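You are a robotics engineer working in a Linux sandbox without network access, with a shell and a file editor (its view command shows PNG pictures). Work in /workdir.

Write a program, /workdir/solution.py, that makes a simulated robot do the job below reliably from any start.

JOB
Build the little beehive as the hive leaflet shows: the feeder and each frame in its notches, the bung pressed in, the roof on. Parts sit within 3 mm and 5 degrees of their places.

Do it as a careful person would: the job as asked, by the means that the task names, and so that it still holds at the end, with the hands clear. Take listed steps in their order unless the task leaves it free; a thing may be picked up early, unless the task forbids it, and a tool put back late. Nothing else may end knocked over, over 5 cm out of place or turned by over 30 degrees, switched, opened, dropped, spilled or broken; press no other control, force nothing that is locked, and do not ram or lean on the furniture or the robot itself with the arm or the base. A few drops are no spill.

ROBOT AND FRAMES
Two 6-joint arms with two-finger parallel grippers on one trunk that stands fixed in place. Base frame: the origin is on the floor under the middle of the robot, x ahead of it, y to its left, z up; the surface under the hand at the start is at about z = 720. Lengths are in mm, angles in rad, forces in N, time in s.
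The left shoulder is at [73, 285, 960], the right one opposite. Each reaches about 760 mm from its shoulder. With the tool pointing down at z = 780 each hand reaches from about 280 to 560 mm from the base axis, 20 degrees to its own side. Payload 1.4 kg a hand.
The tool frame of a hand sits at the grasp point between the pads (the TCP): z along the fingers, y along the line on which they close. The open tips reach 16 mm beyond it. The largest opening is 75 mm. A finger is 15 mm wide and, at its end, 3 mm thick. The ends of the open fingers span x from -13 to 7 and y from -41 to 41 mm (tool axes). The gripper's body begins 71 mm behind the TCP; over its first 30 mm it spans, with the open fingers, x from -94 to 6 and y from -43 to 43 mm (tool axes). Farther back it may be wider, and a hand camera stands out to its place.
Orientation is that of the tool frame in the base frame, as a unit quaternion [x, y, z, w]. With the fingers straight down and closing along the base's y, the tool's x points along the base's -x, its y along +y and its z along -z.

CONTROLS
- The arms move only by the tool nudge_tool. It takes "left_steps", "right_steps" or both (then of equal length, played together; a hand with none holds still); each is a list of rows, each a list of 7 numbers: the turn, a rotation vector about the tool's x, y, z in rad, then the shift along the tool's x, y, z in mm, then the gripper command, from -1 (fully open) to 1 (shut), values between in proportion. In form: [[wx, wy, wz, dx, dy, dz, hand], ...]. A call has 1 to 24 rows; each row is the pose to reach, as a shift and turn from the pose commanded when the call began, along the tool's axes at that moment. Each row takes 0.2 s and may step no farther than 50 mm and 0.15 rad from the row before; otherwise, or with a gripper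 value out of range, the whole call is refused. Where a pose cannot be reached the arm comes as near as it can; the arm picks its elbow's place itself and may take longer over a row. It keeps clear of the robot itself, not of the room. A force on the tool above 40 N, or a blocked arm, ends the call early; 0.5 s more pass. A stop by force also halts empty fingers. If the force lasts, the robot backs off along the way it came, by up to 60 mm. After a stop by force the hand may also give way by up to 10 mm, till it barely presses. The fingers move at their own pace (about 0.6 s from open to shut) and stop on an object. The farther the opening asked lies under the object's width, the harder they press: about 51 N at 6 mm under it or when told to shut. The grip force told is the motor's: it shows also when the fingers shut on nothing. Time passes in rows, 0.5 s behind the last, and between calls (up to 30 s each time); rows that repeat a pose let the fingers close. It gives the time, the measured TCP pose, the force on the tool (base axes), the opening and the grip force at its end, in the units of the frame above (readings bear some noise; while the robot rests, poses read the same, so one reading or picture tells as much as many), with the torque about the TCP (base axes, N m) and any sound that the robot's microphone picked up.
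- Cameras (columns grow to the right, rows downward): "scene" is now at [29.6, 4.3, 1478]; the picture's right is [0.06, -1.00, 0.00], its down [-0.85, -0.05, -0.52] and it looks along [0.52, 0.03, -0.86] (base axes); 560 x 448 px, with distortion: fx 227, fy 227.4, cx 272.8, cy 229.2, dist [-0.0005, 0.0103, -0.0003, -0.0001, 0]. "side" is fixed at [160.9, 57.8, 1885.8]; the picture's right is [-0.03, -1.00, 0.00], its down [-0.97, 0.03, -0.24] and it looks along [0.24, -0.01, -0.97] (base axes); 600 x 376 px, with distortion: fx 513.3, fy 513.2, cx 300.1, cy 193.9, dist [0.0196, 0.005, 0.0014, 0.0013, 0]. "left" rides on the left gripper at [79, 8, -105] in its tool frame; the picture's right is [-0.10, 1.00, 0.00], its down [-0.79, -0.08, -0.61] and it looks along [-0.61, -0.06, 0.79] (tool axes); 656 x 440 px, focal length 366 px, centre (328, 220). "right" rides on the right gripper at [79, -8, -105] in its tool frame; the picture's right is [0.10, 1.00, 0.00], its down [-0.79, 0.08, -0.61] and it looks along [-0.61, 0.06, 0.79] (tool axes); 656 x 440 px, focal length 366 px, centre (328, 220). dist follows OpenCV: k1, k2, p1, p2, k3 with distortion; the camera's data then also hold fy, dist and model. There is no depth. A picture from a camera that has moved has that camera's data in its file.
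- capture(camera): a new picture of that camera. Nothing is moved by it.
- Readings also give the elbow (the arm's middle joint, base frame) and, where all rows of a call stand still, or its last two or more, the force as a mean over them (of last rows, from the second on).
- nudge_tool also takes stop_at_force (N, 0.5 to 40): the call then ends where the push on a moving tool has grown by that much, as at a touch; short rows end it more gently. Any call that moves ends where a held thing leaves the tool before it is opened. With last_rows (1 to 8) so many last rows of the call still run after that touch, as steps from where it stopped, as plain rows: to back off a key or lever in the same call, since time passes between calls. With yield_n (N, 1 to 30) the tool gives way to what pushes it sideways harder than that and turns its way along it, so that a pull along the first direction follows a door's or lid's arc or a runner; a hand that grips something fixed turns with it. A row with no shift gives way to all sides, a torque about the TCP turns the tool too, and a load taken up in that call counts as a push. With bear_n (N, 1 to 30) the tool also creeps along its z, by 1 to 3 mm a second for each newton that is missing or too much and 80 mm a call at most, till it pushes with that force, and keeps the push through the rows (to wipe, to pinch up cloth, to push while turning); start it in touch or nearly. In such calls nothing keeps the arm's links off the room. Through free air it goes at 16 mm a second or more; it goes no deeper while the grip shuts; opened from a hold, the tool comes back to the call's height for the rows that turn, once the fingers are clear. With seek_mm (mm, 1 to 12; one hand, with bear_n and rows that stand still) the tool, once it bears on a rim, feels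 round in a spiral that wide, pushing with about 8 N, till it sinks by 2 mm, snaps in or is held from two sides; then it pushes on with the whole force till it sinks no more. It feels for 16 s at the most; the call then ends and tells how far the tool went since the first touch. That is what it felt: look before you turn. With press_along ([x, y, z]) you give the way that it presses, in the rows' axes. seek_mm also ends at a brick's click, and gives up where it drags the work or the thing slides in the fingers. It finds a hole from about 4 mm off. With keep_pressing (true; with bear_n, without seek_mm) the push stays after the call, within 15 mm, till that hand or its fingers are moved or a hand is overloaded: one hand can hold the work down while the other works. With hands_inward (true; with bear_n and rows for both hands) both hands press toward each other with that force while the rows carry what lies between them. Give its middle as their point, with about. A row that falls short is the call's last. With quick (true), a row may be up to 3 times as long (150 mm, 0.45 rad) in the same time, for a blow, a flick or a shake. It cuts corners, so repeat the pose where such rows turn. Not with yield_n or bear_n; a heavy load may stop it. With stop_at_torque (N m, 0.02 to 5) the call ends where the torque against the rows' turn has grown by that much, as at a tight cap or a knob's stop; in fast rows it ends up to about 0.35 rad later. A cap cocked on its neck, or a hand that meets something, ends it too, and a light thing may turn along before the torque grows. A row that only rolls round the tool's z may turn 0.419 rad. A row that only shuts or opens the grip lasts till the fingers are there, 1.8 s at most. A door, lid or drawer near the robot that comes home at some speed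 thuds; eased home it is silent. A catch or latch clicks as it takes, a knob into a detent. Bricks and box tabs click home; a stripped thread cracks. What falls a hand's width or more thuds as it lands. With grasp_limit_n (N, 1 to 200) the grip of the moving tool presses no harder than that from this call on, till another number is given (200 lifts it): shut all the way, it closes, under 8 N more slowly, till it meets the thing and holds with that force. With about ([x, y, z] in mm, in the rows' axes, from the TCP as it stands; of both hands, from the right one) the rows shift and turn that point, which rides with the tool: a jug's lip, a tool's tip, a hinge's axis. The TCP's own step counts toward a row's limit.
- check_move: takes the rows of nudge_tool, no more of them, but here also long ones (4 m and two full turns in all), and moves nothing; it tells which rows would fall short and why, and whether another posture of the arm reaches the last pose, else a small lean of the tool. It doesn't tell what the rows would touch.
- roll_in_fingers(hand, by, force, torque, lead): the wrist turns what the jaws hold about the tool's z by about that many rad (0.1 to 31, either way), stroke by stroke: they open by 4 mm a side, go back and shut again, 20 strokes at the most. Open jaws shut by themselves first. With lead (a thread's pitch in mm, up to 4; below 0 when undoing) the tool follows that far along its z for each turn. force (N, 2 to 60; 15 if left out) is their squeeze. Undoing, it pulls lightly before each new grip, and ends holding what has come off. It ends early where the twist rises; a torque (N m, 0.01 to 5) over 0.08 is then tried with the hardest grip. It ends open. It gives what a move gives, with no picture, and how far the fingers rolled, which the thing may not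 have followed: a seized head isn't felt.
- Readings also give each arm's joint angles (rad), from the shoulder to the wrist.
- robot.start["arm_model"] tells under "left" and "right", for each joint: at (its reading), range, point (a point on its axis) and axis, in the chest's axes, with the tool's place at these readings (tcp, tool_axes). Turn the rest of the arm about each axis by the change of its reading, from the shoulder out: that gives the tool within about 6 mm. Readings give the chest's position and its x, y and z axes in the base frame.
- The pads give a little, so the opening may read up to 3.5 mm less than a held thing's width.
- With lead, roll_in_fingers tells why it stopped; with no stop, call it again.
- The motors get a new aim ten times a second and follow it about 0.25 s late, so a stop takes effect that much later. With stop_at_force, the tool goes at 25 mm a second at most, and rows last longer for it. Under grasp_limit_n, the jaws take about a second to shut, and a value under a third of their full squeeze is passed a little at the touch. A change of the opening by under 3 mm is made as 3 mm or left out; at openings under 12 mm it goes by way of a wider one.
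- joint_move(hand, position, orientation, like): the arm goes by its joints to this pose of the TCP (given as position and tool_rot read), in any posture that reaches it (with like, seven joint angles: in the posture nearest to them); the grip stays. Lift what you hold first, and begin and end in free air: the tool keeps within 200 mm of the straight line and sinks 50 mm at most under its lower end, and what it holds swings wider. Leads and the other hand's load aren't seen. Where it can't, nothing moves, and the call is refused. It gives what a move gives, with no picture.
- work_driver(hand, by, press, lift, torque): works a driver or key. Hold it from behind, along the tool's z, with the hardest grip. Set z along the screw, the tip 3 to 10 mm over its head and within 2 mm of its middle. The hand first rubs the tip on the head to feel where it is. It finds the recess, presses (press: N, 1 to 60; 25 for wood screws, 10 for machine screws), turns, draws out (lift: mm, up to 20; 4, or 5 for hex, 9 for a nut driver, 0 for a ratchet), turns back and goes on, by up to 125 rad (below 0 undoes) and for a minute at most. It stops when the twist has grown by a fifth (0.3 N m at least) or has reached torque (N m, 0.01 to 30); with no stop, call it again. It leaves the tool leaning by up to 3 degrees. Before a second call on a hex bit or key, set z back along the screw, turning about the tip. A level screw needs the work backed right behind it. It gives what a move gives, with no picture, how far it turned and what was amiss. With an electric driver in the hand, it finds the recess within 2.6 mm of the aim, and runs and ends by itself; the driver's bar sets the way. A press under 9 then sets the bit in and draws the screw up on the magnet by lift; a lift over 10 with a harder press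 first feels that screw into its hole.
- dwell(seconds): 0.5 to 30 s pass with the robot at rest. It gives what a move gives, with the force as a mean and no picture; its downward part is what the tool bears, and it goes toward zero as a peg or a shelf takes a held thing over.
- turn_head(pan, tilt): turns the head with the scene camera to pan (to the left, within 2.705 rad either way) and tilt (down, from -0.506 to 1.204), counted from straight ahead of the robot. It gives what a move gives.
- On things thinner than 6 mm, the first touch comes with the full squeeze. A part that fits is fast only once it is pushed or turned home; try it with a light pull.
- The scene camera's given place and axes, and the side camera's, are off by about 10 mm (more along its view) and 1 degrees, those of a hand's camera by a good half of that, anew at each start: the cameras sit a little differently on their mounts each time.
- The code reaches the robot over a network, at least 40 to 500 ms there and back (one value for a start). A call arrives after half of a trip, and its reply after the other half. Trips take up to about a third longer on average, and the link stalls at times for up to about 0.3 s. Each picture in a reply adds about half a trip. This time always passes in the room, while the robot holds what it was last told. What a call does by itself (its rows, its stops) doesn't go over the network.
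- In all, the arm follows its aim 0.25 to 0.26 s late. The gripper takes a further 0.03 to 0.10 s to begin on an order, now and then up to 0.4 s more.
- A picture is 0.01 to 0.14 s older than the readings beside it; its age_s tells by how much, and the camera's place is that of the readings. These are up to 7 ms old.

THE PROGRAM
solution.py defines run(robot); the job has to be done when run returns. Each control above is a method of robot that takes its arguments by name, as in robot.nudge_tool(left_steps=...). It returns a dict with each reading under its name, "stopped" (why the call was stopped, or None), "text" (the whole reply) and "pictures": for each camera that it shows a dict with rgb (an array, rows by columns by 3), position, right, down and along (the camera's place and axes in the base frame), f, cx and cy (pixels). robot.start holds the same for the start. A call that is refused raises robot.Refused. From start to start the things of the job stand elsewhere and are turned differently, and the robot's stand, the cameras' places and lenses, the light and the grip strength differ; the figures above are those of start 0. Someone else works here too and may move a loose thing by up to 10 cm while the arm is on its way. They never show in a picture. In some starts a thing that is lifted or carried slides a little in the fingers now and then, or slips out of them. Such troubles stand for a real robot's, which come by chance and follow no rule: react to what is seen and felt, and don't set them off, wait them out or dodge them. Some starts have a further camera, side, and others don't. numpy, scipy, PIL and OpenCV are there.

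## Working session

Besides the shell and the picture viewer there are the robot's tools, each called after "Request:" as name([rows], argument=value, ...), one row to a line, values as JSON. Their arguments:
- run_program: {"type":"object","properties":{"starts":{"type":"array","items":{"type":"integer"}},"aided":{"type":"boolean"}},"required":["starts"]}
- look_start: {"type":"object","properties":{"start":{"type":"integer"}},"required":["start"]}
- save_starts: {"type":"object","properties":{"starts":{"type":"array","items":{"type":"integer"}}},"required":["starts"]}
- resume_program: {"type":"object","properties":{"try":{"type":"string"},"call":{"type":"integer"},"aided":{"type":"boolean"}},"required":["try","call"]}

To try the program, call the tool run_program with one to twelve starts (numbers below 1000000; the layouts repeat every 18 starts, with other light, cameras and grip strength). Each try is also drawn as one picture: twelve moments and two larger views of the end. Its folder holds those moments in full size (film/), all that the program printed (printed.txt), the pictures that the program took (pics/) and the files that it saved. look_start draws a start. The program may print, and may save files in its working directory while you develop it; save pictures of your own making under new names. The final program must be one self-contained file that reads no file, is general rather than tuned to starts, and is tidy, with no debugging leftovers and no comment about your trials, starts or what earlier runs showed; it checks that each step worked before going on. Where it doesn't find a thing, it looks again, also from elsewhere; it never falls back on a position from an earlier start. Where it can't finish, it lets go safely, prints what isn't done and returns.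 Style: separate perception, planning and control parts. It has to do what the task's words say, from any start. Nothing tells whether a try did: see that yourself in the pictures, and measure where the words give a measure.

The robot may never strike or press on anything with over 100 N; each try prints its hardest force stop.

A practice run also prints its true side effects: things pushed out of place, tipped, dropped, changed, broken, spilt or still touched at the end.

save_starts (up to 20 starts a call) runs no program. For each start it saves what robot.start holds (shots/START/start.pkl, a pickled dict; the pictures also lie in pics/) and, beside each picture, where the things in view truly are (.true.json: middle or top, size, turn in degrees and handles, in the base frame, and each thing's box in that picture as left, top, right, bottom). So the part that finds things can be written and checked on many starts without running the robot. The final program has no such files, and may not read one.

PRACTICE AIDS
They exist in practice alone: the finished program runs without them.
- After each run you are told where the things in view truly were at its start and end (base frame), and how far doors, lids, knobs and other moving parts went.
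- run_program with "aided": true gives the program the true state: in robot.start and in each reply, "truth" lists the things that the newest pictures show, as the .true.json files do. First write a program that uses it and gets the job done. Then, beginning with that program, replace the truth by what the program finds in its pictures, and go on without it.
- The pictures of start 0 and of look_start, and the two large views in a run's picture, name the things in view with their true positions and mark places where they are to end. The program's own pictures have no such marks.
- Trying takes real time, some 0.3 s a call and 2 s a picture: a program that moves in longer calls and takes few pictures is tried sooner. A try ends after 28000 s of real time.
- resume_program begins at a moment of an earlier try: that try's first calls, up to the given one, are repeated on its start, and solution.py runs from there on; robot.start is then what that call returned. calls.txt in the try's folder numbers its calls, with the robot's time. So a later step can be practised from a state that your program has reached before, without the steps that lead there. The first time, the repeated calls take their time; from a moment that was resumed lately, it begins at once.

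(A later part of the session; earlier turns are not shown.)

```bash
cd /workdir && cat src/g_space.py src/h_moves.py src/i_views.py
```

```text
# ======================================================================================
# Planning I: free space and routes through it
# ======================================================================================

# The robot's plate, mast and shoulders, with the room that it keeps round them.
TRUNK = Body([block((-100, 157), (-417, 417), (0, 880)), block((-100, 75), (-75, 75), (0, 1600)),
              *[block((-10, 122), span(238, 362, s), (0, 985)) for s in BOTH]], 0)
TABLE_TOP = Body([block((0, 2000), (-2000, 2000), (0, TABLE))], 0)
# What stands round the hive's floor, in the floor's axes: the leaflet behind it and the shelf to the right.
SURROUNDINGS = Body([*[block((168 + 0.25 * z, 380), (-215, 215), (z, z + 55)) for z in range(0, 275, 55)],
                     block((-700, 700), (-1200, -652), (-700, 1200))], 0)
# Room that the arms keep out of till they have seen what is there.
UNSEEN = Body([block((150, 2000), (-2000, 2000), (0, 850)), block((560, 2000), (-280, 280), (0, 1000)),
               block((-500, 2000), (-2000, -640), (0, 2000))], 0)
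TRAVEL_GAP = 18.0


def arm_bodies(world, hand, posture=None):
    links = world.links(hand) if posture is None else link_poses(world.value[hand, "base"], posture)
    return [(gripper_body(round(world.width[hand])), links[-1])] + [(body, links[k]) for k, body in LINK_BODIES]


def scenery(world, without=()):
    """Bodies and their poses: what stands round the hive, and all parts but those named."""
    bodies = [(part_of(name).body, world.pose(name)) for name in world.holder if name not in without]
    return bodies + ([(SURROUNDINGS, world.pose("floor"))] if "floor" in world.holder else [])


def obstacles(world, without=()):
    room = [TRUNK, TABLE_TOP] + ([] if world.surveyed else [UNSEEN])
    return [(body, pose()) for body in room] + scenery(world, without)


def distances(points, bodies, limit):
    """Distance of points (any shape) from the nearest body, no more than limit."""
    flat = points.reshape(-1, 3)
    out = np.broadcast_to(limit, points.shape[:-1]).astype(float).ravel()
    low, high = flat.min(0) - out.max(), flat.max(0) + out.max()
    for body, T in bodies:
        middle, half = apply(T, body.middle), np.abs(T[:3, :3]) @ (body.high - body.middle)
        if (middle + half > low).all() and (middle - half < high).all():
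            out = body.distance(apply(inverse(T), flat), out)
    return out.reshape(points.shape[:-1])


class Space:
    """Where one arm may be, among the given bodies and with the given load (a part and its pose in the tool)."""

    def __init__(self, world, hand, bodies, load=None):
        self.hand, self.bodies, self.load = hand, bodies, load
        self.base, self.bias = world.value[hand, "base"], world.bias(hand, world.reading[hand])

    @classmethod
    def now(cls, world, hand):
        name = world.held(hand)
        bodies = obstacles(world, world.pile(name) if name else ()) + arm_bodies(world, OTHER[hand])
        return cls(world, hand, bodies, name and (part_of(name), world.value[name]))

    def solve(self, tools):
        """Postures for tool poses, and how far (rad) they stay from the joints' limits."""
        q = joint_angles(self.base, tools)
        return q, np.where(q[..., 2] > 0.3, joint_margin(q - self.bias), -1.0)

    def tool(self, q):
        return link_poses(self.base, q)[..., -1, :, :]

    def clearance(self, q, width, limit=30.0):
        """For each of several postures, the least gap that the arm and its load leave."""
        balls = arm_balls(round(width))
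        links = link_poses(self.base, q)
        points = np.concatenate([apply(links[:, k], balls[balls[:, 0] == k, 1:4]) for k in (1, 2, 3, 6)], 1)
        radii = balls[:, 4] + 2.0 * (balls[:, 4] > 0)
        gaps = (distances(points, self.bodies, radii + limit) - radii).min(1)
        if self.load:
            part, grip = self.load
            poses, arm = links[:, -1] @ grip, balls[:, 0] < 6
            own = distances(apply(inverse(poses), points[:, arm]), [(part.body, pose())], radii[arm] + limit) - radii[arm]
            gaps = np.min([gaps, own.min(1), distances(apply(poses, part.skin), self.bodies, limit).min(1)], 0)
        return gaps

    def sweep(self, a, b, step=12.0):
        """Postures from a to b, about `step` mm apart."""
        return np.linspace(a, b, 2 + int(travel(a, b) / step))

    def route(self, start, goal, width):
        """Postures to pass through from start to goal, or None. Near its ends a route may run close to things."""
        ends = np.array([start, goal])
        tools, end_gaps = self.tool(ends), self.clearance(ends, width)
        ways = [shift(z=up) @ T @ shift(z=-back) for T in tools for up, back in
                ((25, 0), (60, 0), (120, 0), (200, 0), (0, 30), (0, 80), (70, 70), (160, 90))]
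        ways += [shift(x, y, 0) @ T for T in tools for x, y in ((-60, 0), (0, 50), (0, -50))]
        between, margin = self.solve(np.array(ways))
        high = [(heading, lean, 1.75, 1.1, 0, 0) for heading in (-0.9, -0.4, 0, 0.4, 0.9) for lean in (-0.5, 0.05)]
        middles = [(start + goal) / 2 + [0, -lift, 0, 0, 0, 0] for lift in (0.2, 0.45, 0.7)]
        middles += [end + [0, -lift, 0, 0, 0, 0] for end in ends for lift in (0.3, 0.6)]
        nodes = np.vstack([ends, between[margin > 0.03], high, middles])
        nodes = nodes[(joint_margin(nodes - self.bias) > 0.03) | (np.arange(len(nodes)) < 2)]

        def free(postures):
            away = travel(postures[:, None], ends)
            needed = np.minimum(TRAVEL_GAP, (end_gaps - 1.5 + 0.12 * np.maximum(away - 25, 0)).min(1))
            return self.clearance(postures, width) >= needed

        nodes = nodes[free(nodes)]
        lengths = travel(nodes[:, None], nodes) + 40
        tried = np.zeros(lengths.shape, bool)
        for _ in range(150):
            before = dijkstra(lengths, indices=0, return_predecessors=True)[1]
            if before[1] < 0:
                break
            path = [1]
            while path[0]:
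                path.insert(0, before[path[0]])
            for a, b in zip(path, path[1:]):
                if not tried[a, b] and not free(self.sweep(nodes[a], nodes[b], 16.0)).all():
                    lengths[a, b] = lengths[b, a] = np.inf
                    break
                tried[a, b] = tried[b, a] = True
            else:
                return nodes[path]
        return None


def travel(a, b):
    """About how far (mm) the hand moves between two postures."""
    return np.linalg.norm((a - b) * [450, 450, 350, 220, 190, 110], axis=-1)


def parking(world, hand, others=()):
    """A posture that keeps an arm out of the way, also of these postures of the other arm."""
    postures = np.array([(SIDE[hand] * heading, lean, elbow, wrist, 0, 0) for heading in (0, 0.5, 1.0)
                         for lean, elbow, wrist in ((-0.5, 1.75, 1.3), (-0.3, 1.15, 1.4))])
    bodies = obstacles(world, world.holder) + [body for q in others for body in arm_bodies(world, OTHER[hand], q)]
    return postures[Space(world, hand, bodies).clearance(postures, OPEN_WIDTH, 70.0).argmax()]
# ======================================================================================
# Planning II: which hand takes a part how, and where it changes its grip on the way
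# ======================================================================================

APPROACH = 55.0


def offset_of(name, A, B):
    """How far the corners of a part lie apart in two poses, at most."""
    part = part_of(name)
    corners = apply(A, part.body.corners)
    return min(np.linalg.norm(corners - apply(B @ T, part.body.corners), axis=1).max() for T in part.alike)


def misfit(world, name):
    """How far a part's middle lies beside its place, and how far its corners lie above it."""
    seat, part = SEATS[name], part_of(name)
    T = inverse(world.pose(seat.base) @ seat.place) @ world.pose(name)
    T = min((T @ alike for alike in part.alike), key=lambda T: abs(yaw_of(T)))
    return (np.linalg.norm((apply(T, part.body.middle) - part.body.middle)[:2]),
            (apply(T, part.body.corners) - part.body.corners)[:, 2].max())


def free_height(part, T, bodies):
    """How far a part must rise from T to be clear of the things round it."""
    heights = np.arange(20.0, 140.0, 5.0)
    gaps = distances(apply(T, part.skin) + heights[:, None, None] * UP, bodies, 12.0).min(1)
    return heights[np.argmax(gaps >= min(gaps.max(), 12.0) - 0.5)]


def handover_poses(part):
    """Poses of a part in free air, where both hands can reach it."""
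    faces = [turn("x", a) for a in (0, 90, 180, 270)] + [turn("y", a) for a in (90, 270)]
    return [shift(400, 0, 1030) @ turn("z", yaw) @ turn("x", tilt) @ face @ pose(-part.body.middle)
            for yaw in range(0, 360, 30) for tilt in (0, 30, -30) for face in faces]


def resting_poses(world, name, bodies):
    """Free places where a part can be set down upright, to be taken anew."""
    part, poses = part_of(name), []
    yaws = [turn("z", yaw) for yaw in range(0, 360, 30)]
    if name == "crown" and "box" in world.holder:
        return [world.pose("box") @ shift(z=BOX_HEIGHT) @ yaw for yaw in yaws]
    if name == "slide":
        return poses
    wide = name in ("box", "roof")
    floor = world.pose("floor")
    for x, y in itertools.product((-150, -80, 0), (320, 390) if wide else (-500, -430, -170, -80, 80)):
        for yaw in yaws:
            T = floor @ shift(x, y, BOARD - TABLE if wide else 0) @ yaw @ part.rests[0]
            if distances(apply(shift(z=16) @ T, part.skin), bodies, 15.0).min() > 14:
                poses.append(T)
    return poses


@functools.lru_cache(maxsize=None)
def pair_cost(giving, taking):
    """Cost of one hand joining the other on a part; infinite where they would touch."""
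    balls = arm_balls(round(taking.opening))
    balls = balls[balls[:, 0] == 6]
    bodies = [gripper_body(round(giving.opening)), gripper_body(round(giving.width))]
    bodies += [body for link, body in LINK_BODIES if link == 6]
    poses = [inverse(giving.T @ shift(z=-a)) @ taking.T @ shift(z=-b) for a, b in ((0, 0), (0, 20), (0, 50), (20, 0), (50, 0))]
    gaps = distances(apply(np.array(poses), balls[:, 1:4]), [(body, pose()) for body in bodies], balls[:, 4] + 20)
    least = (gaps - balls[:, 4]).min()
    return np.inf if least < 6 else (20 - least) / 14


class Stop:
    """A pose of a part on its way, where a hand takes it or lets it go."""

    def __init__(self, T, in_air=False):
        self.T, self.in_air, self.rise = T, in_air, 0.0 if in_air else None


class Itinerary:
    """Finds the cheapest way to bring a part to one of several goal poses.

    Costs are first reckoned from reach alone. Clearance is only checked for the way that looks
    best, over and over, until that way proves free."""

    def __init__(self, world, name, goals, shunned=()):
        self.world, self.name, self.part = world, name, part_of(name)
        self.holder = world.holder[name] if world.holder[name] in SIDE else None
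        self.grasps = list(self.part.grasps)
        self.least_margin, self.least_gap = (0.0, 0.0) if self.holder else (0.06, 1.2)
        if self.holder:
            width = world.width[self.holder]
            near = min(self.grasps, key=lambda g: abs(g.width - width) + gap(g.T, inverse(world.value[name]))[0])
            self.grasps.append(Grasp(inverse(world.value[name]), near.width, near.opening, 0.0))
        self.bodies = obstacles(world, world.pile(name))
        self.stops, self.costs, self.checked = [], {hand: [] for hand in SIDE}, set()
        self.add([Stop(world.pose(name))] + [Stop(T) for T in goals])
        self.goals = np.arange(1, len(self.stops))
        self.pairs = np.zeros((len(self.grasps),) * 2)
        for hand, grasp in shunned:
            if grasp in self.grasps:
                self.costs[hand][0, self.grasps.index(grasp)] += 1.0

    def add(self, stops):
        tools = np.array([stop.T for stop in stops])[:, None] @ np.array([grasp.T for grasp in self.grasps])
        for hand in SIDE:
            space = Space(self.world, hand, ())
            q, margin = space.solve(tools)
            margin = np.minimum(margin, space.solve(tools @ shift(z=-APPROACH))[1])
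            cost = 4 * np.maximum(0.3 - margin, 0) + 0.1 * q[..., 4] ** 2 + 0.03 * q[..., 5] ** 2
            cost = np.where(margin > self.least_margin, cost + 0.5 * np.array([g.cost for g in self.grasps]), np.inf)
            self.costs[hand] = np.vstack([*self.costs[hand], *cost])
        self.stops += stops

    def check(self, s, hand, g):
        """Works out the true cost of a grasp at a stop, and of the next cheapest ones there too."""
        stop, costs = self.stops[s], self.costs[hand][s]
        if stop.rise is None:
            stop.rise = free_height(self.part, stop.T, self.bodies)
        around = Space(self.world, hand, self.bodies)
        itself = Space(self.world, hand, self.bodies + [(self.part.body, stop.T)] * (self.name != "bung"))
        for k in [g, *[k for k in np.argsort(costs) if (s, hand, k) not in self.checked and k != g][:5]]:
            self.checked.add((s, hand, k))
            if np.isfinite(costs[k]):
                grasp = self.grasps[k]
                T = stop.T @ grasp.T
                coming = itself.solve(np.array([T @ shift(z=-d) for d in (0, 10, 22, 36, APPROACH)]))[0]
                rising, margin = around.solve(np.array([shift(z=stop.rise * share) @ T for share in (0.3, 0.6, 1)]))
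                least = min(itself.clearance(coming, grasp.opening, 8.0).min(), around.clearance(rising, grasp.width, 8.0).min())
                free = least > self.least_gap and margin.min() > self.least_margin
                costs[k] += 0.15 * max(6 - least, 0) + 2 * max(0.2 - margin.min(), 0) if free else np.inf

    def arms_meet(self, s, giver, g, taker, k):
        stop, width = self.stops[s], self.grasps[k].opening
        space = Space(self.world, giver, ())
        links = link_poses(space.base, space.solve(stop.T @ self.grasps[g].T)[0])
        space = Space(self.world, taker, [(body, links[link]) for link, body in LINK_BODIES])
        tools = np.array([stop.T @ self.grasps[k].T @ shift(z=-d) for d in (0, APPROACH)])
        return space.clearance(space.solve(tools)[0], width).min() < 12

    def cheapest(self, changes):
        """The best way with so many changes of grip, as legs: (hand, grasp, stop it is brought to)."""
        in_air = np.array([stop.in_air for stop in self.stops])
        usable = np.arange(len(self.stops)) > self.goals[-1]
        ways = {hand: [(self.costs[hand][s, g], [(hand, g, s)])
                       for g, s in enumerate(self.goals[self.costs[hand][self.goals].argmin(0)])] for hand in SIDE}
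        for _ in range(changes):
            longer = {hand: [(np.inf, [])] * len(self.grasps) for hand in SIDE}
            for giver, taker in itertools.product(SIDE, SIDE):
                taking = self.costs[taker] + [cost for cost, _ in ways[taker]]
                stops = np.flatnonzero(usable & (~in_air | (giver != taker)) & np.isfinite(taking.min(1) + self.costs[giver].min(1)))
                grips = np.flatnonzero(np.isfinite(taking[stops]).any(0))
                if len(stops):
                    total = (self.costs[giver][stops, :, None] + taking[np.ix_(stops, grips)][:, None]
                             + np.where(in_air[stops, None, None], self.pairs[:, grips], 0.5))
                    for g, options in enumerate(total.transpose(1, 0, 2)):
                        s, k = np.unravel_index(options.argmin(), options.shape)
                        if options[s, k] < longer[giver][g][0]:
                            longer[giver][g] = (options[s, k], [(giver, g, stops[s])] + ways[taker][grips[k]][1])
            ways = longer
        if self.holder:
            return ways[self.holder][-1]
        return min(((cost + self.costs[hand][0, g], legs) for hand in SIDE for g, (cost, legs) in enumerate(ways[hand])),
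                   key=lambda way: way[0])

    def proves_free(self, legs):
        starts = [None if self.holder else 0] + [s for _, _, s in legs]
        for (giver, g, s), (taker, k, _) in zip(legs, legs[1:]):
            if self.stops[s].in_air and ("pairs", g) not in self.checked:
                self.checked.add(("pairs", g))
                self.pairs[g] = [pair_cost(self.grasps[g], other) for other in self.grasps]
                return False
        unchecked = [(s, hand, g) for (hand, g, end), start in zip(legs, starts) for s in (start, end)
                     if s is not None and (s, hand, g) not in self.checked]
        for entry in unchecked:
            if entry not in self.checked:
                self.check(*entry)
        for (giver, g, s), (taker, k, _) in zip(legs, legs[1:]):
            if not unchecked and self.stops[s].in_air and self.arms_meet(s, giver, g, taker, k):
                self.costs[taker][s, k] = np.inf
                return False
        return not unchecked

    def plan(self, most_changes=2):
        """Legs of the way, each (hand, grasp, stop); None where there is no way."""
        for changes in range(most_changes + 1):
            if changes == 1:
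                self.add([Stop(T) for T in resting_poses(self.world, self.name, self.bodies)]
                         + [Stop(T, in_air=True) for T in handover_poses(self.part)])
            for _ in range(400):
                cost, legs = self.cheapest(changes)
                if not np.isfinite(cost):
                    break
                if self.proves_free(legs):
                    self.cost = cost
                    return [(hand, self.grasps[g], self.stops[s]) for hand, g, s in legs]
        return None
# ======================================================================================
# Planning III: where to look from
# ======================================================================================

FIELD, FIELD_CELL = np.array([0.84, 0.54]), 0.04


@functools.lru_cache(maxsize=None)
def free_field(hand):
    """Map of the directions in which a hand's camera sees past its open fingers."""
    slopes = np.dstack(np.meshgrid(*[np.arange(-half, half, FIELD_CELL) for half in FIELD], indexing="ij"))
    rays = np.dstack([slopes + FIELD_CELL / 2, np.ones(slopes.shape[:2])])
    mount = CAMERA_MOUNT[hand]
    hidden = gripper_body(round(OPEN_WIDTH)).hides(apply(mount, 400 * rays.reshape(-1, 3)), mount[:3, 3], grow=3.0)
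    return np.pad(~hidden.reshape(slopes.shape[:2]), 1)


def in_field(hand, cameras, points):
    """Which points lie in the free part of the picture, for one camera pose or many."""
    seen, field = apply(inverse(cameras), points), free_field(hand)
    cells = np.clip((seen[..., :2] / np.maximum(seen[..., 2:], 1) + FIELD) / FIELD_CELL + 1, 0, np.subtract(field.shape, 1))
    return field[cells[..., 0].astype(int), cells[..., 1].astype(int)]


def unblocked(world, hand, eye, points, subjects=()):
    """Which points neither the other arm nor any thing but the subjects hides from the eye."""
    hidden = np.zeros(len(points), bool)
    for body, T in scenery(world, subjects) + arm_bodies(world, OTHER[hand]):
        hidden |= body.hides(apply(inverse(T), points), apply(inverse(T), eye), start=2.5)
    return ~hidden


class Wish:
    """What a picture is to show: points with weights, seen from about so far and along about this direction,
    though not along the earlier ones. The subjects are the parts that the points lie on; the arm is to avoid
    some bodies beside those that are there now."""

    def __init__(self, points, distance, direction, subjects=(), earlier=(), weights=None, avoid=()):
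        self.points, self.distance, self.direction = points, distance, unit(np.array(direction, float))
        self.subjects, self.earlier, self.avoid = subjects, earlier, list(avoid)
        self.weights = np.full(len(points), 1 / len(points)) if weights is None else weights / weights.sum()
        self.middle = self.weights @ points

    @classmethod
    def of(cls, world, name, distance, direction, earlier=()):
        skin = part_of(name).skin
        return cls(apply(world.pose(name), skin[::1 + len(skin) // 60]), distance, direction, [name], earlier)


def viewpoint(world, hand, wish):
    """The posture whose picture suits the wish best; None if there is none."""
    space, mount = Space.now(world, hand), world.value[hand, "mount"]
    space.bodies += wish.avoid
    angles = np.array(list(itertools.product(range(-135, 136, 15), range(20, -71, -10), (0, -25, 25, -50, 50))))
    turns = np.tile(np.eye(4), (len(angles), 1, 1))
    turns[:, :3, :3] = Rotation.from_euler("ZYX", angles, degrees=True).as_matrix()
    aims = list(itertools.product((1.0, 1.25, 1.55), (-0.3, -0.12)))
    tools = np.concatenate([pose(wish.middle) @ turns @ DOWN @ pose(-apply(mount, unit([0, slope, 1]) * wish.distance * k))
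                            for k, slope in aims])
    farther = np.repeat([k for k, _ in aims], len(turns))
    q, margin = space.solve(tools)
    cameras, farther, q, margin = (a[margin > 0.08] for a in (tools @ mount, farther, q, margin))
    rays = unit(wish.middle - cameras[:, :3, 3])
    framed = in_field(hand, cameras, wish.points)
    cost = (4 * (1 - rays @ wish.direction) + 1.5 * (farther - 1) + 2 * np.maximum(0.3 - margin, 0)
            + 0.15 * q[:, 4] ** 2 + 0.1 * q[:, 5] ** 2 + 0.0003 * travel(q, world.posture(hand))
            + 5 * (~framed @ wish.weights))
    for other in wish.earlier:
        cost += 1.5 * np.exp((rays @ other - 1) / 0.06)
    order, best = np.argsort(cost)[:1200], (np.inf, None)
    for batch in np.array_split(order, 1 + len(order) // 40):
        if not len(batch) or cost[batch[0]] > best[0] - 0.3:
            break
        for k in batch[space.clearance(q[batch], world.width[hand]) > 26][:4]:
            hidden = framed[k] & ~unblocked(world, hand, cameras[k, :3, 3], wish.points, wish.subjects)
            best = min(best, (cost[k] + 4 * (hidden @ wish.weights), q[k]), key=lambda option: option[0])
    return best[1]
```

```bash
cd /workdir && cat src/j_arms.py src/k_eyes.py src/l_scout.py
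```

```text
# ======================================================================================
# Control I: moving the arms and the fingers
# ======================================================================================

MOST_ROWS = 24
STIFFNESS = np.array([80.0, 80.0, 80.0, 10.0, 10.0, 10.0])  # N m per rad
FRICTION = np.radians([0.15, 0.3, 0.15, 0.2, 0.2, 0.2])  # how far each joint trails its command


class Mishap(Exception):
    """Something did not go as planned; the step is taken up anew from what is then seen."""


def grip_command(width):
    return float(np.clip(1 - 2 * width / OPEN_WIDTH, -1, 1))


class Arms:
    """Sends the arms to true poses. The commands lead the soft joints by what load and friction take away."""

    def __init__(self, robot, world):
        self.robot, self.world = robot, world
        self.grip = {hand: -1.0 for hand in SIDE}
        self._take(robot.start)
        self.aim = {hand: self._aim_at(hand, world.reading[hand]) for hand in SIDE}

    def _take(self, reply):
        self.reply = reply
        for hand in SIDE:
            self.world.read(hand, pose(reply[f"{hand}_position"], Rotation.from_quat(reply[f"{hand}_tool_rot"]).as_matrix()))
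            self.world.width[hand] = float(reply[f"{hand}_width"])

    def _aim_at(self, hand, reading):
        """The pose to command so that the joints come to read so."""
        links = link_poses(shoulder(hand), reading)
        sag = (gravity_torques(links, *self.world.load[hand]) - gravity_torques(links)) / STIFFNESS
        return link_poses(shoulder(hand), np.clip(reading - sag, JOINT_LOW, JOINT_HIGH))[-1]

    def _nudge(self, hand, aims):
        """One call through these aims; gives why it stopped early, or None."""
        twists = [to_twist(inverse(self.aim[hand]) @ aim) for aim in aims]
        rows = [[*map(float, v[3:]), *map(float, v[:3]), self.grip[hand]] for v in twists]
        self._take(self.robot.nudge_tool(**{f"{hand}_steps": rows}))
        self.aim[hand] = aims[-1]
        return self.reply["stopped"]

    def _play(self, hand, aims, step):
        """Passes through finely spaced aims, `step` mm a row."""
        while len(aims):
            rows, last, k = [], self.aim[hand], 0
            while k < len(aims) and len(rows) < MOST_ROWS:
                ahead = [max(mm / step, degrees / min(7.5, 0.22 * step)) for mm, degrees in
                         (gap(last, aim) for aim in aims[k:k + 40])]
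                if ahead[0] > 1:
                    last = blend(last, aims[k], 0.95 / ahead[0])
                else:
                    k += next((n for n, size in enumerate(ahead) if size > 1), len(ahead))
                    last = aims[k - 1]
                rows.append(last)
            aims = aims[k:]
            stopped = self._nudge(hand, rows)
            if stopped:
                return stopped
        return None

    def _follow(self, hand, postures, step, touching=False):
        """Passes through true postures. In free air, where the arm comes to rest also corrects its next commands."""
        readings = [self.world.reading[hand]] + [self.world.reading_for(hand, q) for q in postures]
        drag = np.clip(readings[-1] - readings[-3:][0], -FRICTION, FRICTION)
        stopped = self._play(hand, [self._aim_at(hand, reading + drag) for reading in readings[1:]], step)
        if stopped or not touching:
            felt = self._aim_at(hand, self.world.reading[hand] + drag)
            self.aim[hand] = blend(self.aim[hand], felt, 0.5 if gap(self.aim[hand], felt)[0] < 5 else 1.0)
        if stopped:
            raise Mishap(f"the {hand} arm was {stopped}")

    def go(self, hand, posture, opening=None):
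        """Goes to a posture by a free route; the fingers may change their opening on the way."""
        space = Space.now(self.world, hand)
        route = space.route(self.world.posture(hand), posture, max(self.world.width[hand], opening or 0))
        if route is None:
            raise Mishap(f"no free route for the {hand} arm")
        for number, (a, b) in enumerate(zip(route, route[1:]), 2):
            if opening and number == len(route):
                self.grip[hand] = grip_command(opening)
            self._follow(hand, space.sweep(a, b, 8.0)[1:], 30.0 if space.load else 42.0)
            if gap(self.world.pose(hand), space.tool(b))[0] > 25:
                raise Mishap(f"the {hand} arm fell short on its route")

    def line(self, hand, tool, step=20.0, touching=False, weight=None):
        """Goes straight to a tool pose. With a weight (kg), the hand first takes so much of its part's weight;
        less than none presses the part down."""
        start = self.world.pose(hand)
        if weight is not None:
            self.world.bear(hand, weight)
        shares = np.linspace(0, 1, 2 + int(max(gap(start, tool)) / 5))[weight is None:]
        postures = joint_angles(self.world.value[hand, "base"], np.array([blend(start, tool, share) for share in shares]))
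        self._follow(hand, postures, step, touching)

    def bear(self, hand, weight):
        self.line(hand, self.world.pose(hand), step=12.0, touching=True, weight=weight)

    def stray(self, hand, tool, back, points):
        """How far points that ride with the tool lie from their places at a tool pose: across `back`, and along it."""
        error = apply(self.world.pose(hand), points) - apply(tool, points)
        along = error @ back
        return np.linalg.norm(error - np.outer(along, back), axis=1).max(), along.mean()

    def line_up(self, hand, tool, back, points, tolerance, tries=4):
        """Goes to a tool pose in free air, over and over till the points lie in line with their places."""
        for _ in range(tries):
            across, along = self.stray(hand, tool, back, points)
            if across < tolerance and abs(along) < 2.5:
                break
            self.line(hand, tool)

    def park(self, hand, others=()):
        posture = parking(self.world, hand, others)
        if travel(self.world.posture(hand), posture) > 40:
            self.go(hand, posture)

    def fingers(self, hand, width):
        """Sets the opening; 0 shuts the fingers on what lies between them."""
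        self.grip[hand] = grip_command(width)
        self._nudge(hand, [self.aim[hand]] * 3)
        for _ in range(3):
            before = self.world.width[hand]
            if abs(before - width) < 2.0 or width == 0 and self.reply[f"{hand}_grasp_force"] > 25:
                break
            self._nudge(hand, [self.aim[hand]])
            if abs(self.world.width[hand] - before) < 0.4:
                break
# ======================================================================================
# Perception IV: pictures from the hand cameras, and what they tell of known parts
# ======================================================================================

FAIR_FIT, SURE_FIT = 0.55, 0.7
LANDMARKS = ("floor", "box", "stock", "rack")


class Eyes:
    def __init__(self, robot, world):
        self.robot, self.world = robot, world

    def shoot(self, hand):
        picture = Picture(self.robot.capture(camera=hand)["pictures"][hand])
        self.world.read(hand, picture.told_pose @ inverse(CAMERA_MOUNT[hand]))
        picture.lens = self.world.value[hand, "lens"].copy()
        return picture

    def see_fingers(self, hand, picture):
        """Learns how the camera sits on its hand."""
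        fingers = finger_outline(round(self.world.width[hand], 1))
        match = fit_body(picture, fingers, *self.world.in_camera(hand, hand), starts=300)
        if match.score > 0.65:
            self.world.take_match(hand, hand, match, picture.lens)

    def see(self, hand, picture, name, need=FAIR_FIT, doubts=(), loose=None):
        """Fits a part where it is believed to be; tells if it is there, or None where too little of it shows.

        While it fits poorly, ever greater doubts are tried: about the part, or about a loose one that carries it."""
        world, loose, screens = self.world, loose or name, View(self.world, hand, picture).screens(name)
        T, covariance = world.in_camera(hand, name)
        best, needed = fit_body(picture, part_of(name).body, T, covariance, screens), 0.0
        if best.count < 20:
            return None
        A = adjoint(inverse(world.pose(name)) @ world.pose(loose))
        for doubt in doubts:
            if best.score < SURE_FIT:
                match = fit_body(picture, part_of(name).body, T, covariance + A @ doubt @ A.T, screens, starts=300)
                if match.count > 0.6 * best.count and match.score > best.score + 0.04:
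                    best, needed = match, doubt
        if best.score > need:
            world.doubt(loose, needed)
            world.take_match(hand, name, best, picture.lens)
        return bool(best.score > need)

    def see_landmark(self, hand, picture, but=()):
        """Pins the camera's pose down by the large resting part that shows best."""
        view, world = View(self.world, hand, picture), self.world
        sizes = {name: len(Outline(picture, part_of(name).body, view.back @ world.pose(name), view.screens(name)))
                 for name in LANDMARKS if name in world.holder and name not in but and world.holder[name] not in SIDE}
        for name in sorted(sizes, key=sizes.get, reverse=True):
            if sizes[name] > 80 and self.see(hand, picture, name, 0.62):
                break

    def spot(self, hand, picture, name, zone, need):
        """Finds a large part in one picture, however little is known of the camera's pose."""
        world, rest = self.world, shift(z=TABLE if name == "floor" else BOARD)
        sightings = search([View(world, hand, picture)], name, [rest], *zone, fits=4)
        sightings = [s for s in sightings if name not in world.holder or gap(s.T, world.pose(name))[1] < 15]
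        if not sightings or sightings[0].rating < need:
            return False
        best = sightings[0]
        if not picture.inside(picture.project(apply(best.match.T, part_of(name).body.corners))).mean() > 0.8:
            return False
        if name not in world.holder:
            level = shift(*best.T[:2, 3]) @ turn("z", yaw_of(best.T)) @ rest
            world.put(name, level, spread((60, 60, 0.3), (0.1, 0.1, 10)))
        world.take_match(hand, name, best.match, picture.lens)
        return True
# ======================================================================================
# Control II: taking the cameras round to find the parts
# ======================================================================================

# Corners of each hand's side of the table, from the middle of the hive's floor.
ZONES = {"left": ((-230, 190), (220, 520)), "right": ((-250, -610), (190, -70))}
HOMES = {"crown": "right", "feeder": "right", "slide": "right", "bung": "right", "box": "left", "roof": "left"}


def middle_of(world, name):
    return apply(world.pose(name), part_of(name).body.middle)


def around(point, reach):
    return point[:2] - reach, point[:2] + reach


def grid(low, high, z, step=35.0):
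    xs, ys = (np.linspace(low[k], high[k], 2 + int((high[k] - low[k]) / step)) for k in (0, 1))
    return np.array([(x, y, z) for x in xs for y in ys])


def lying_poses(name):
    levels = (BOARD,) if name == "stock" else (TABLE, BOARD)
    return [shift(z=z) @ rest for rest in part_of(name).rests for z in levels]


def stands_out(sightings, lead):
    """Whether the best sighting fits well, and better by so much than any other guess."""
    rivals = [s.weight for s in sightings if s.differs(sightings[0])]
    return bool(sightings) and sightings[0].rating > 0.58 and sightings[0].weight > max(rivals + [0]) + max(lead, 3)


class Scout:
    def __init__(self, world, arms, eyes):
        self.world, self.arms, self.eyes = world, arms, eyes

    def place_camera(self, hand, wish):
        posture = viewpoint(self.world, hand, wish)
        if posture is None:
            raise Mishap(f"the {hand} camera has no place to look from")
        self.arms.go(hand, posture, None if self.world.held(hand) else OPEN_WIDTH)

    def view_of(self, hand, wish):
        self.place_camera(hand, wish)
        picture = self.eyes.shoot(hand)
        self.eyes.see_landmark(hand, picture, wish.subjects)
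        return View(self.world, hand, picture)

    def zone(self, hand):
        return [self.world.pose("floor")[:2, 3] + corner for corner in ZONES[hand]]

    def anchor(self, hand):
        """Finds the hive's floor, and learns from it how the hand and its camera truly stand."""
        world, known = self.world, "floor" in self.world.holder
        for k, guess in enumerate(((480, 20), (590, 0), (390, 20), (480, -60), (590, 70), (500, 120), (500, -120))):
            middle = world.pose("floor")[:2, 3] - (20, 0) if known else np.array(guess)
            points = grid(middle - (130, 170), middle + (130, 170), TABLE + DECK)
            self.place_camera(hand, Wish(points, 400, (0.45 + 0.1 * k, -0.2 * SIDE[hand], -1), ["floor"]))
            picture = self.eyes.shoot(hand)
            self.eyes.see_fingers(hand, picture)
            zone = around(middle, 90) if known else ((300, -200), (720, 200))
            if self.eyes.spot(hand, picture, "floor", zone, max(0.66 - 0.03 * k - 0.1 * known, 0.5)):
                return
        raise Mishap("the hive's floor is not to be seen")

    def open_table(self, zone):
        """Points just over the table, where a part could lie."""
        points = grid(*zone, BOARD + 8)
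        return points[distances(points, scenery(self.world), 5.0) > 0]

    def next_view(self, hand, zone, views):
        """A view of that stretch of the zone which the views so far have shown least."""
        points = self.open_table(zone)
        shown = np.reshape([view.shows(points) & (np.linalg.norm(points - view.eye, axis=1) < 600) for view in views],
                           (len(views), len(points)))
        weights = np.exp(-((points[:, None] - points) ** 2).sum(2) / (2 * 120.0 ** 2)) * 0.15 ** shown.sum(0)
        k = weights.sum(1).argmax()
        earlier = [unit(points[k] - view.eye) for view, showed in zip(views, shown[:, k]) if showed]
        slant = np.clip((points[k, 0] - 250) / 500, 0.1, 0.7)
        return self.view_of(hand, Wish(points, 370, (slant, 0, -1), (), earlier, np.sqrt(weights[k]) * weights[k] ** 0.3))

    def tour(self, hand, views, share):
        """Adds views of a hand's side of the table till they show so much of it."""
        zone, views = self.zone(hand), list(views)
        points = self.open_table(zone)
        while len(views) < 2 or len(views) < 5 and np.any([view.shows(points) for view in views], 0).mean() < share:
            views.append(self.next_view(hand, zone, views))
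        return views

    def sight(self, name, views, zone, guesses=()):
        """Believes the best that the views show of a part, and gives all sightings."""
        sightings = search(views, name, lying_poses(name), *zone, guesses)
        self.world.forget(name)
        if sightings and sightings[0].rating > 0.5:
            best = sightings[0]
            doubt = best.covariance + doubt_about(part_of(name).body.middle, 2.5, 0.8)
            self.world.put(name, inverse(self.world.pose("floor")) @ best.T, doubt, on="floor")
        return sightings

    def settle(self, name, hand, views, zone, sightings):
        """Looks from ever new places till one sighting of a part stands out; tells if one does."""
        world, views, sights = self.world, list(views), []
        for _ in range(7):
            if stands_out(sightings, 15 - 4 * len(sights)):
                return True
            if name in world.holder and len(sights) < (4 if sightings[0].rating > 0.58 else 1):
                views.append(self.view_of(hand, Wish.of(world, name, 170 + part_of(name).body.radius, (1, 0, -1), sights)))
                sights.append(unit(middle_of(world, name) - views[-1].eye))
            else:
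                zone, sights = self.zone(hand), []
                views.append(self.next_view(hand, zone, views))
            sightings = self.sight(name, views[-7:], zone, [s.T for s in sightings[:3]])
        world.forget(name)
        return False

    def find_rack(self):
        """Finds the rack with its frames; gives the views of that side of the table."""
        world, zone = self.world, self.zone("right")
        middle = world.pose("floor")[:2, 3] + (-100, -300)
        points = np.vstack([grid(middle - (100, 160), middle + (100, 160), z, 50) for z in (BOARD, BOARD + 85)])
        for lean in (0.0, 0.4, -0.4):
            picture = self.view_of("right", Wish(points, 370, (0.6, lean, -0.8))).picture
            if self.eyes.spot("right", picture, "stock", zone, FAIR_FIT):
                break
        views = self.tour("right", [View(world, "right", picture)], 0.93)
        sightings = self.sight("stock", views, zone, [world.pose("stock")] if "stock" in world.holder else [])
        if not self.settle("stock", "right", views, zone, sightings):
            raise Mishap("the rack of frames is not to be seen")
        world.put("rack", pose(), spread(0.3, 0.05), on="stock")
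        world.forget("stock")
        for name, y in zip(FRAMES, NOTCHES):
            world.put(name, shift(0, y, RACK_LEDGE), spread((1.5, 0.7, 0.3), 0.7), on="rack", holder="rack")
        return views

    def survey(self):
        """Finds the floor, the rack and as many of the parts as show."""
        world = self.world
        for hand in SIDE:
            self.arms.park(hand)
        self.anchor("left")
        self.view_of("left", Wish(apply(world.pose("floor"), PARTS["floor"].body.corners), 300, (0.7, -0.3, -0.7)))
        views = {"left": self.tour("left", [], 0.8)}
        self.arms.park("left")
        self.anchor("right")
        views["right"] = self.find_rack()
        hung = {"feeder": [world.pose("rack") @ shift(0, NOTCHES[5], RACK_LEDGE)]}
        found = {name: self.sight(name, views[hand], self.zone(hand), hung.get(name, ())) for name, hand in HOMES.items()}
        world.surveyed = True
        for name, hand in HOMES.items():
            if not stands_out(found[name], 15):
                self.arms.park(OTHER[hand])
                self.settle(name, hand, views[hand], self.zone(hand), found[name])
```

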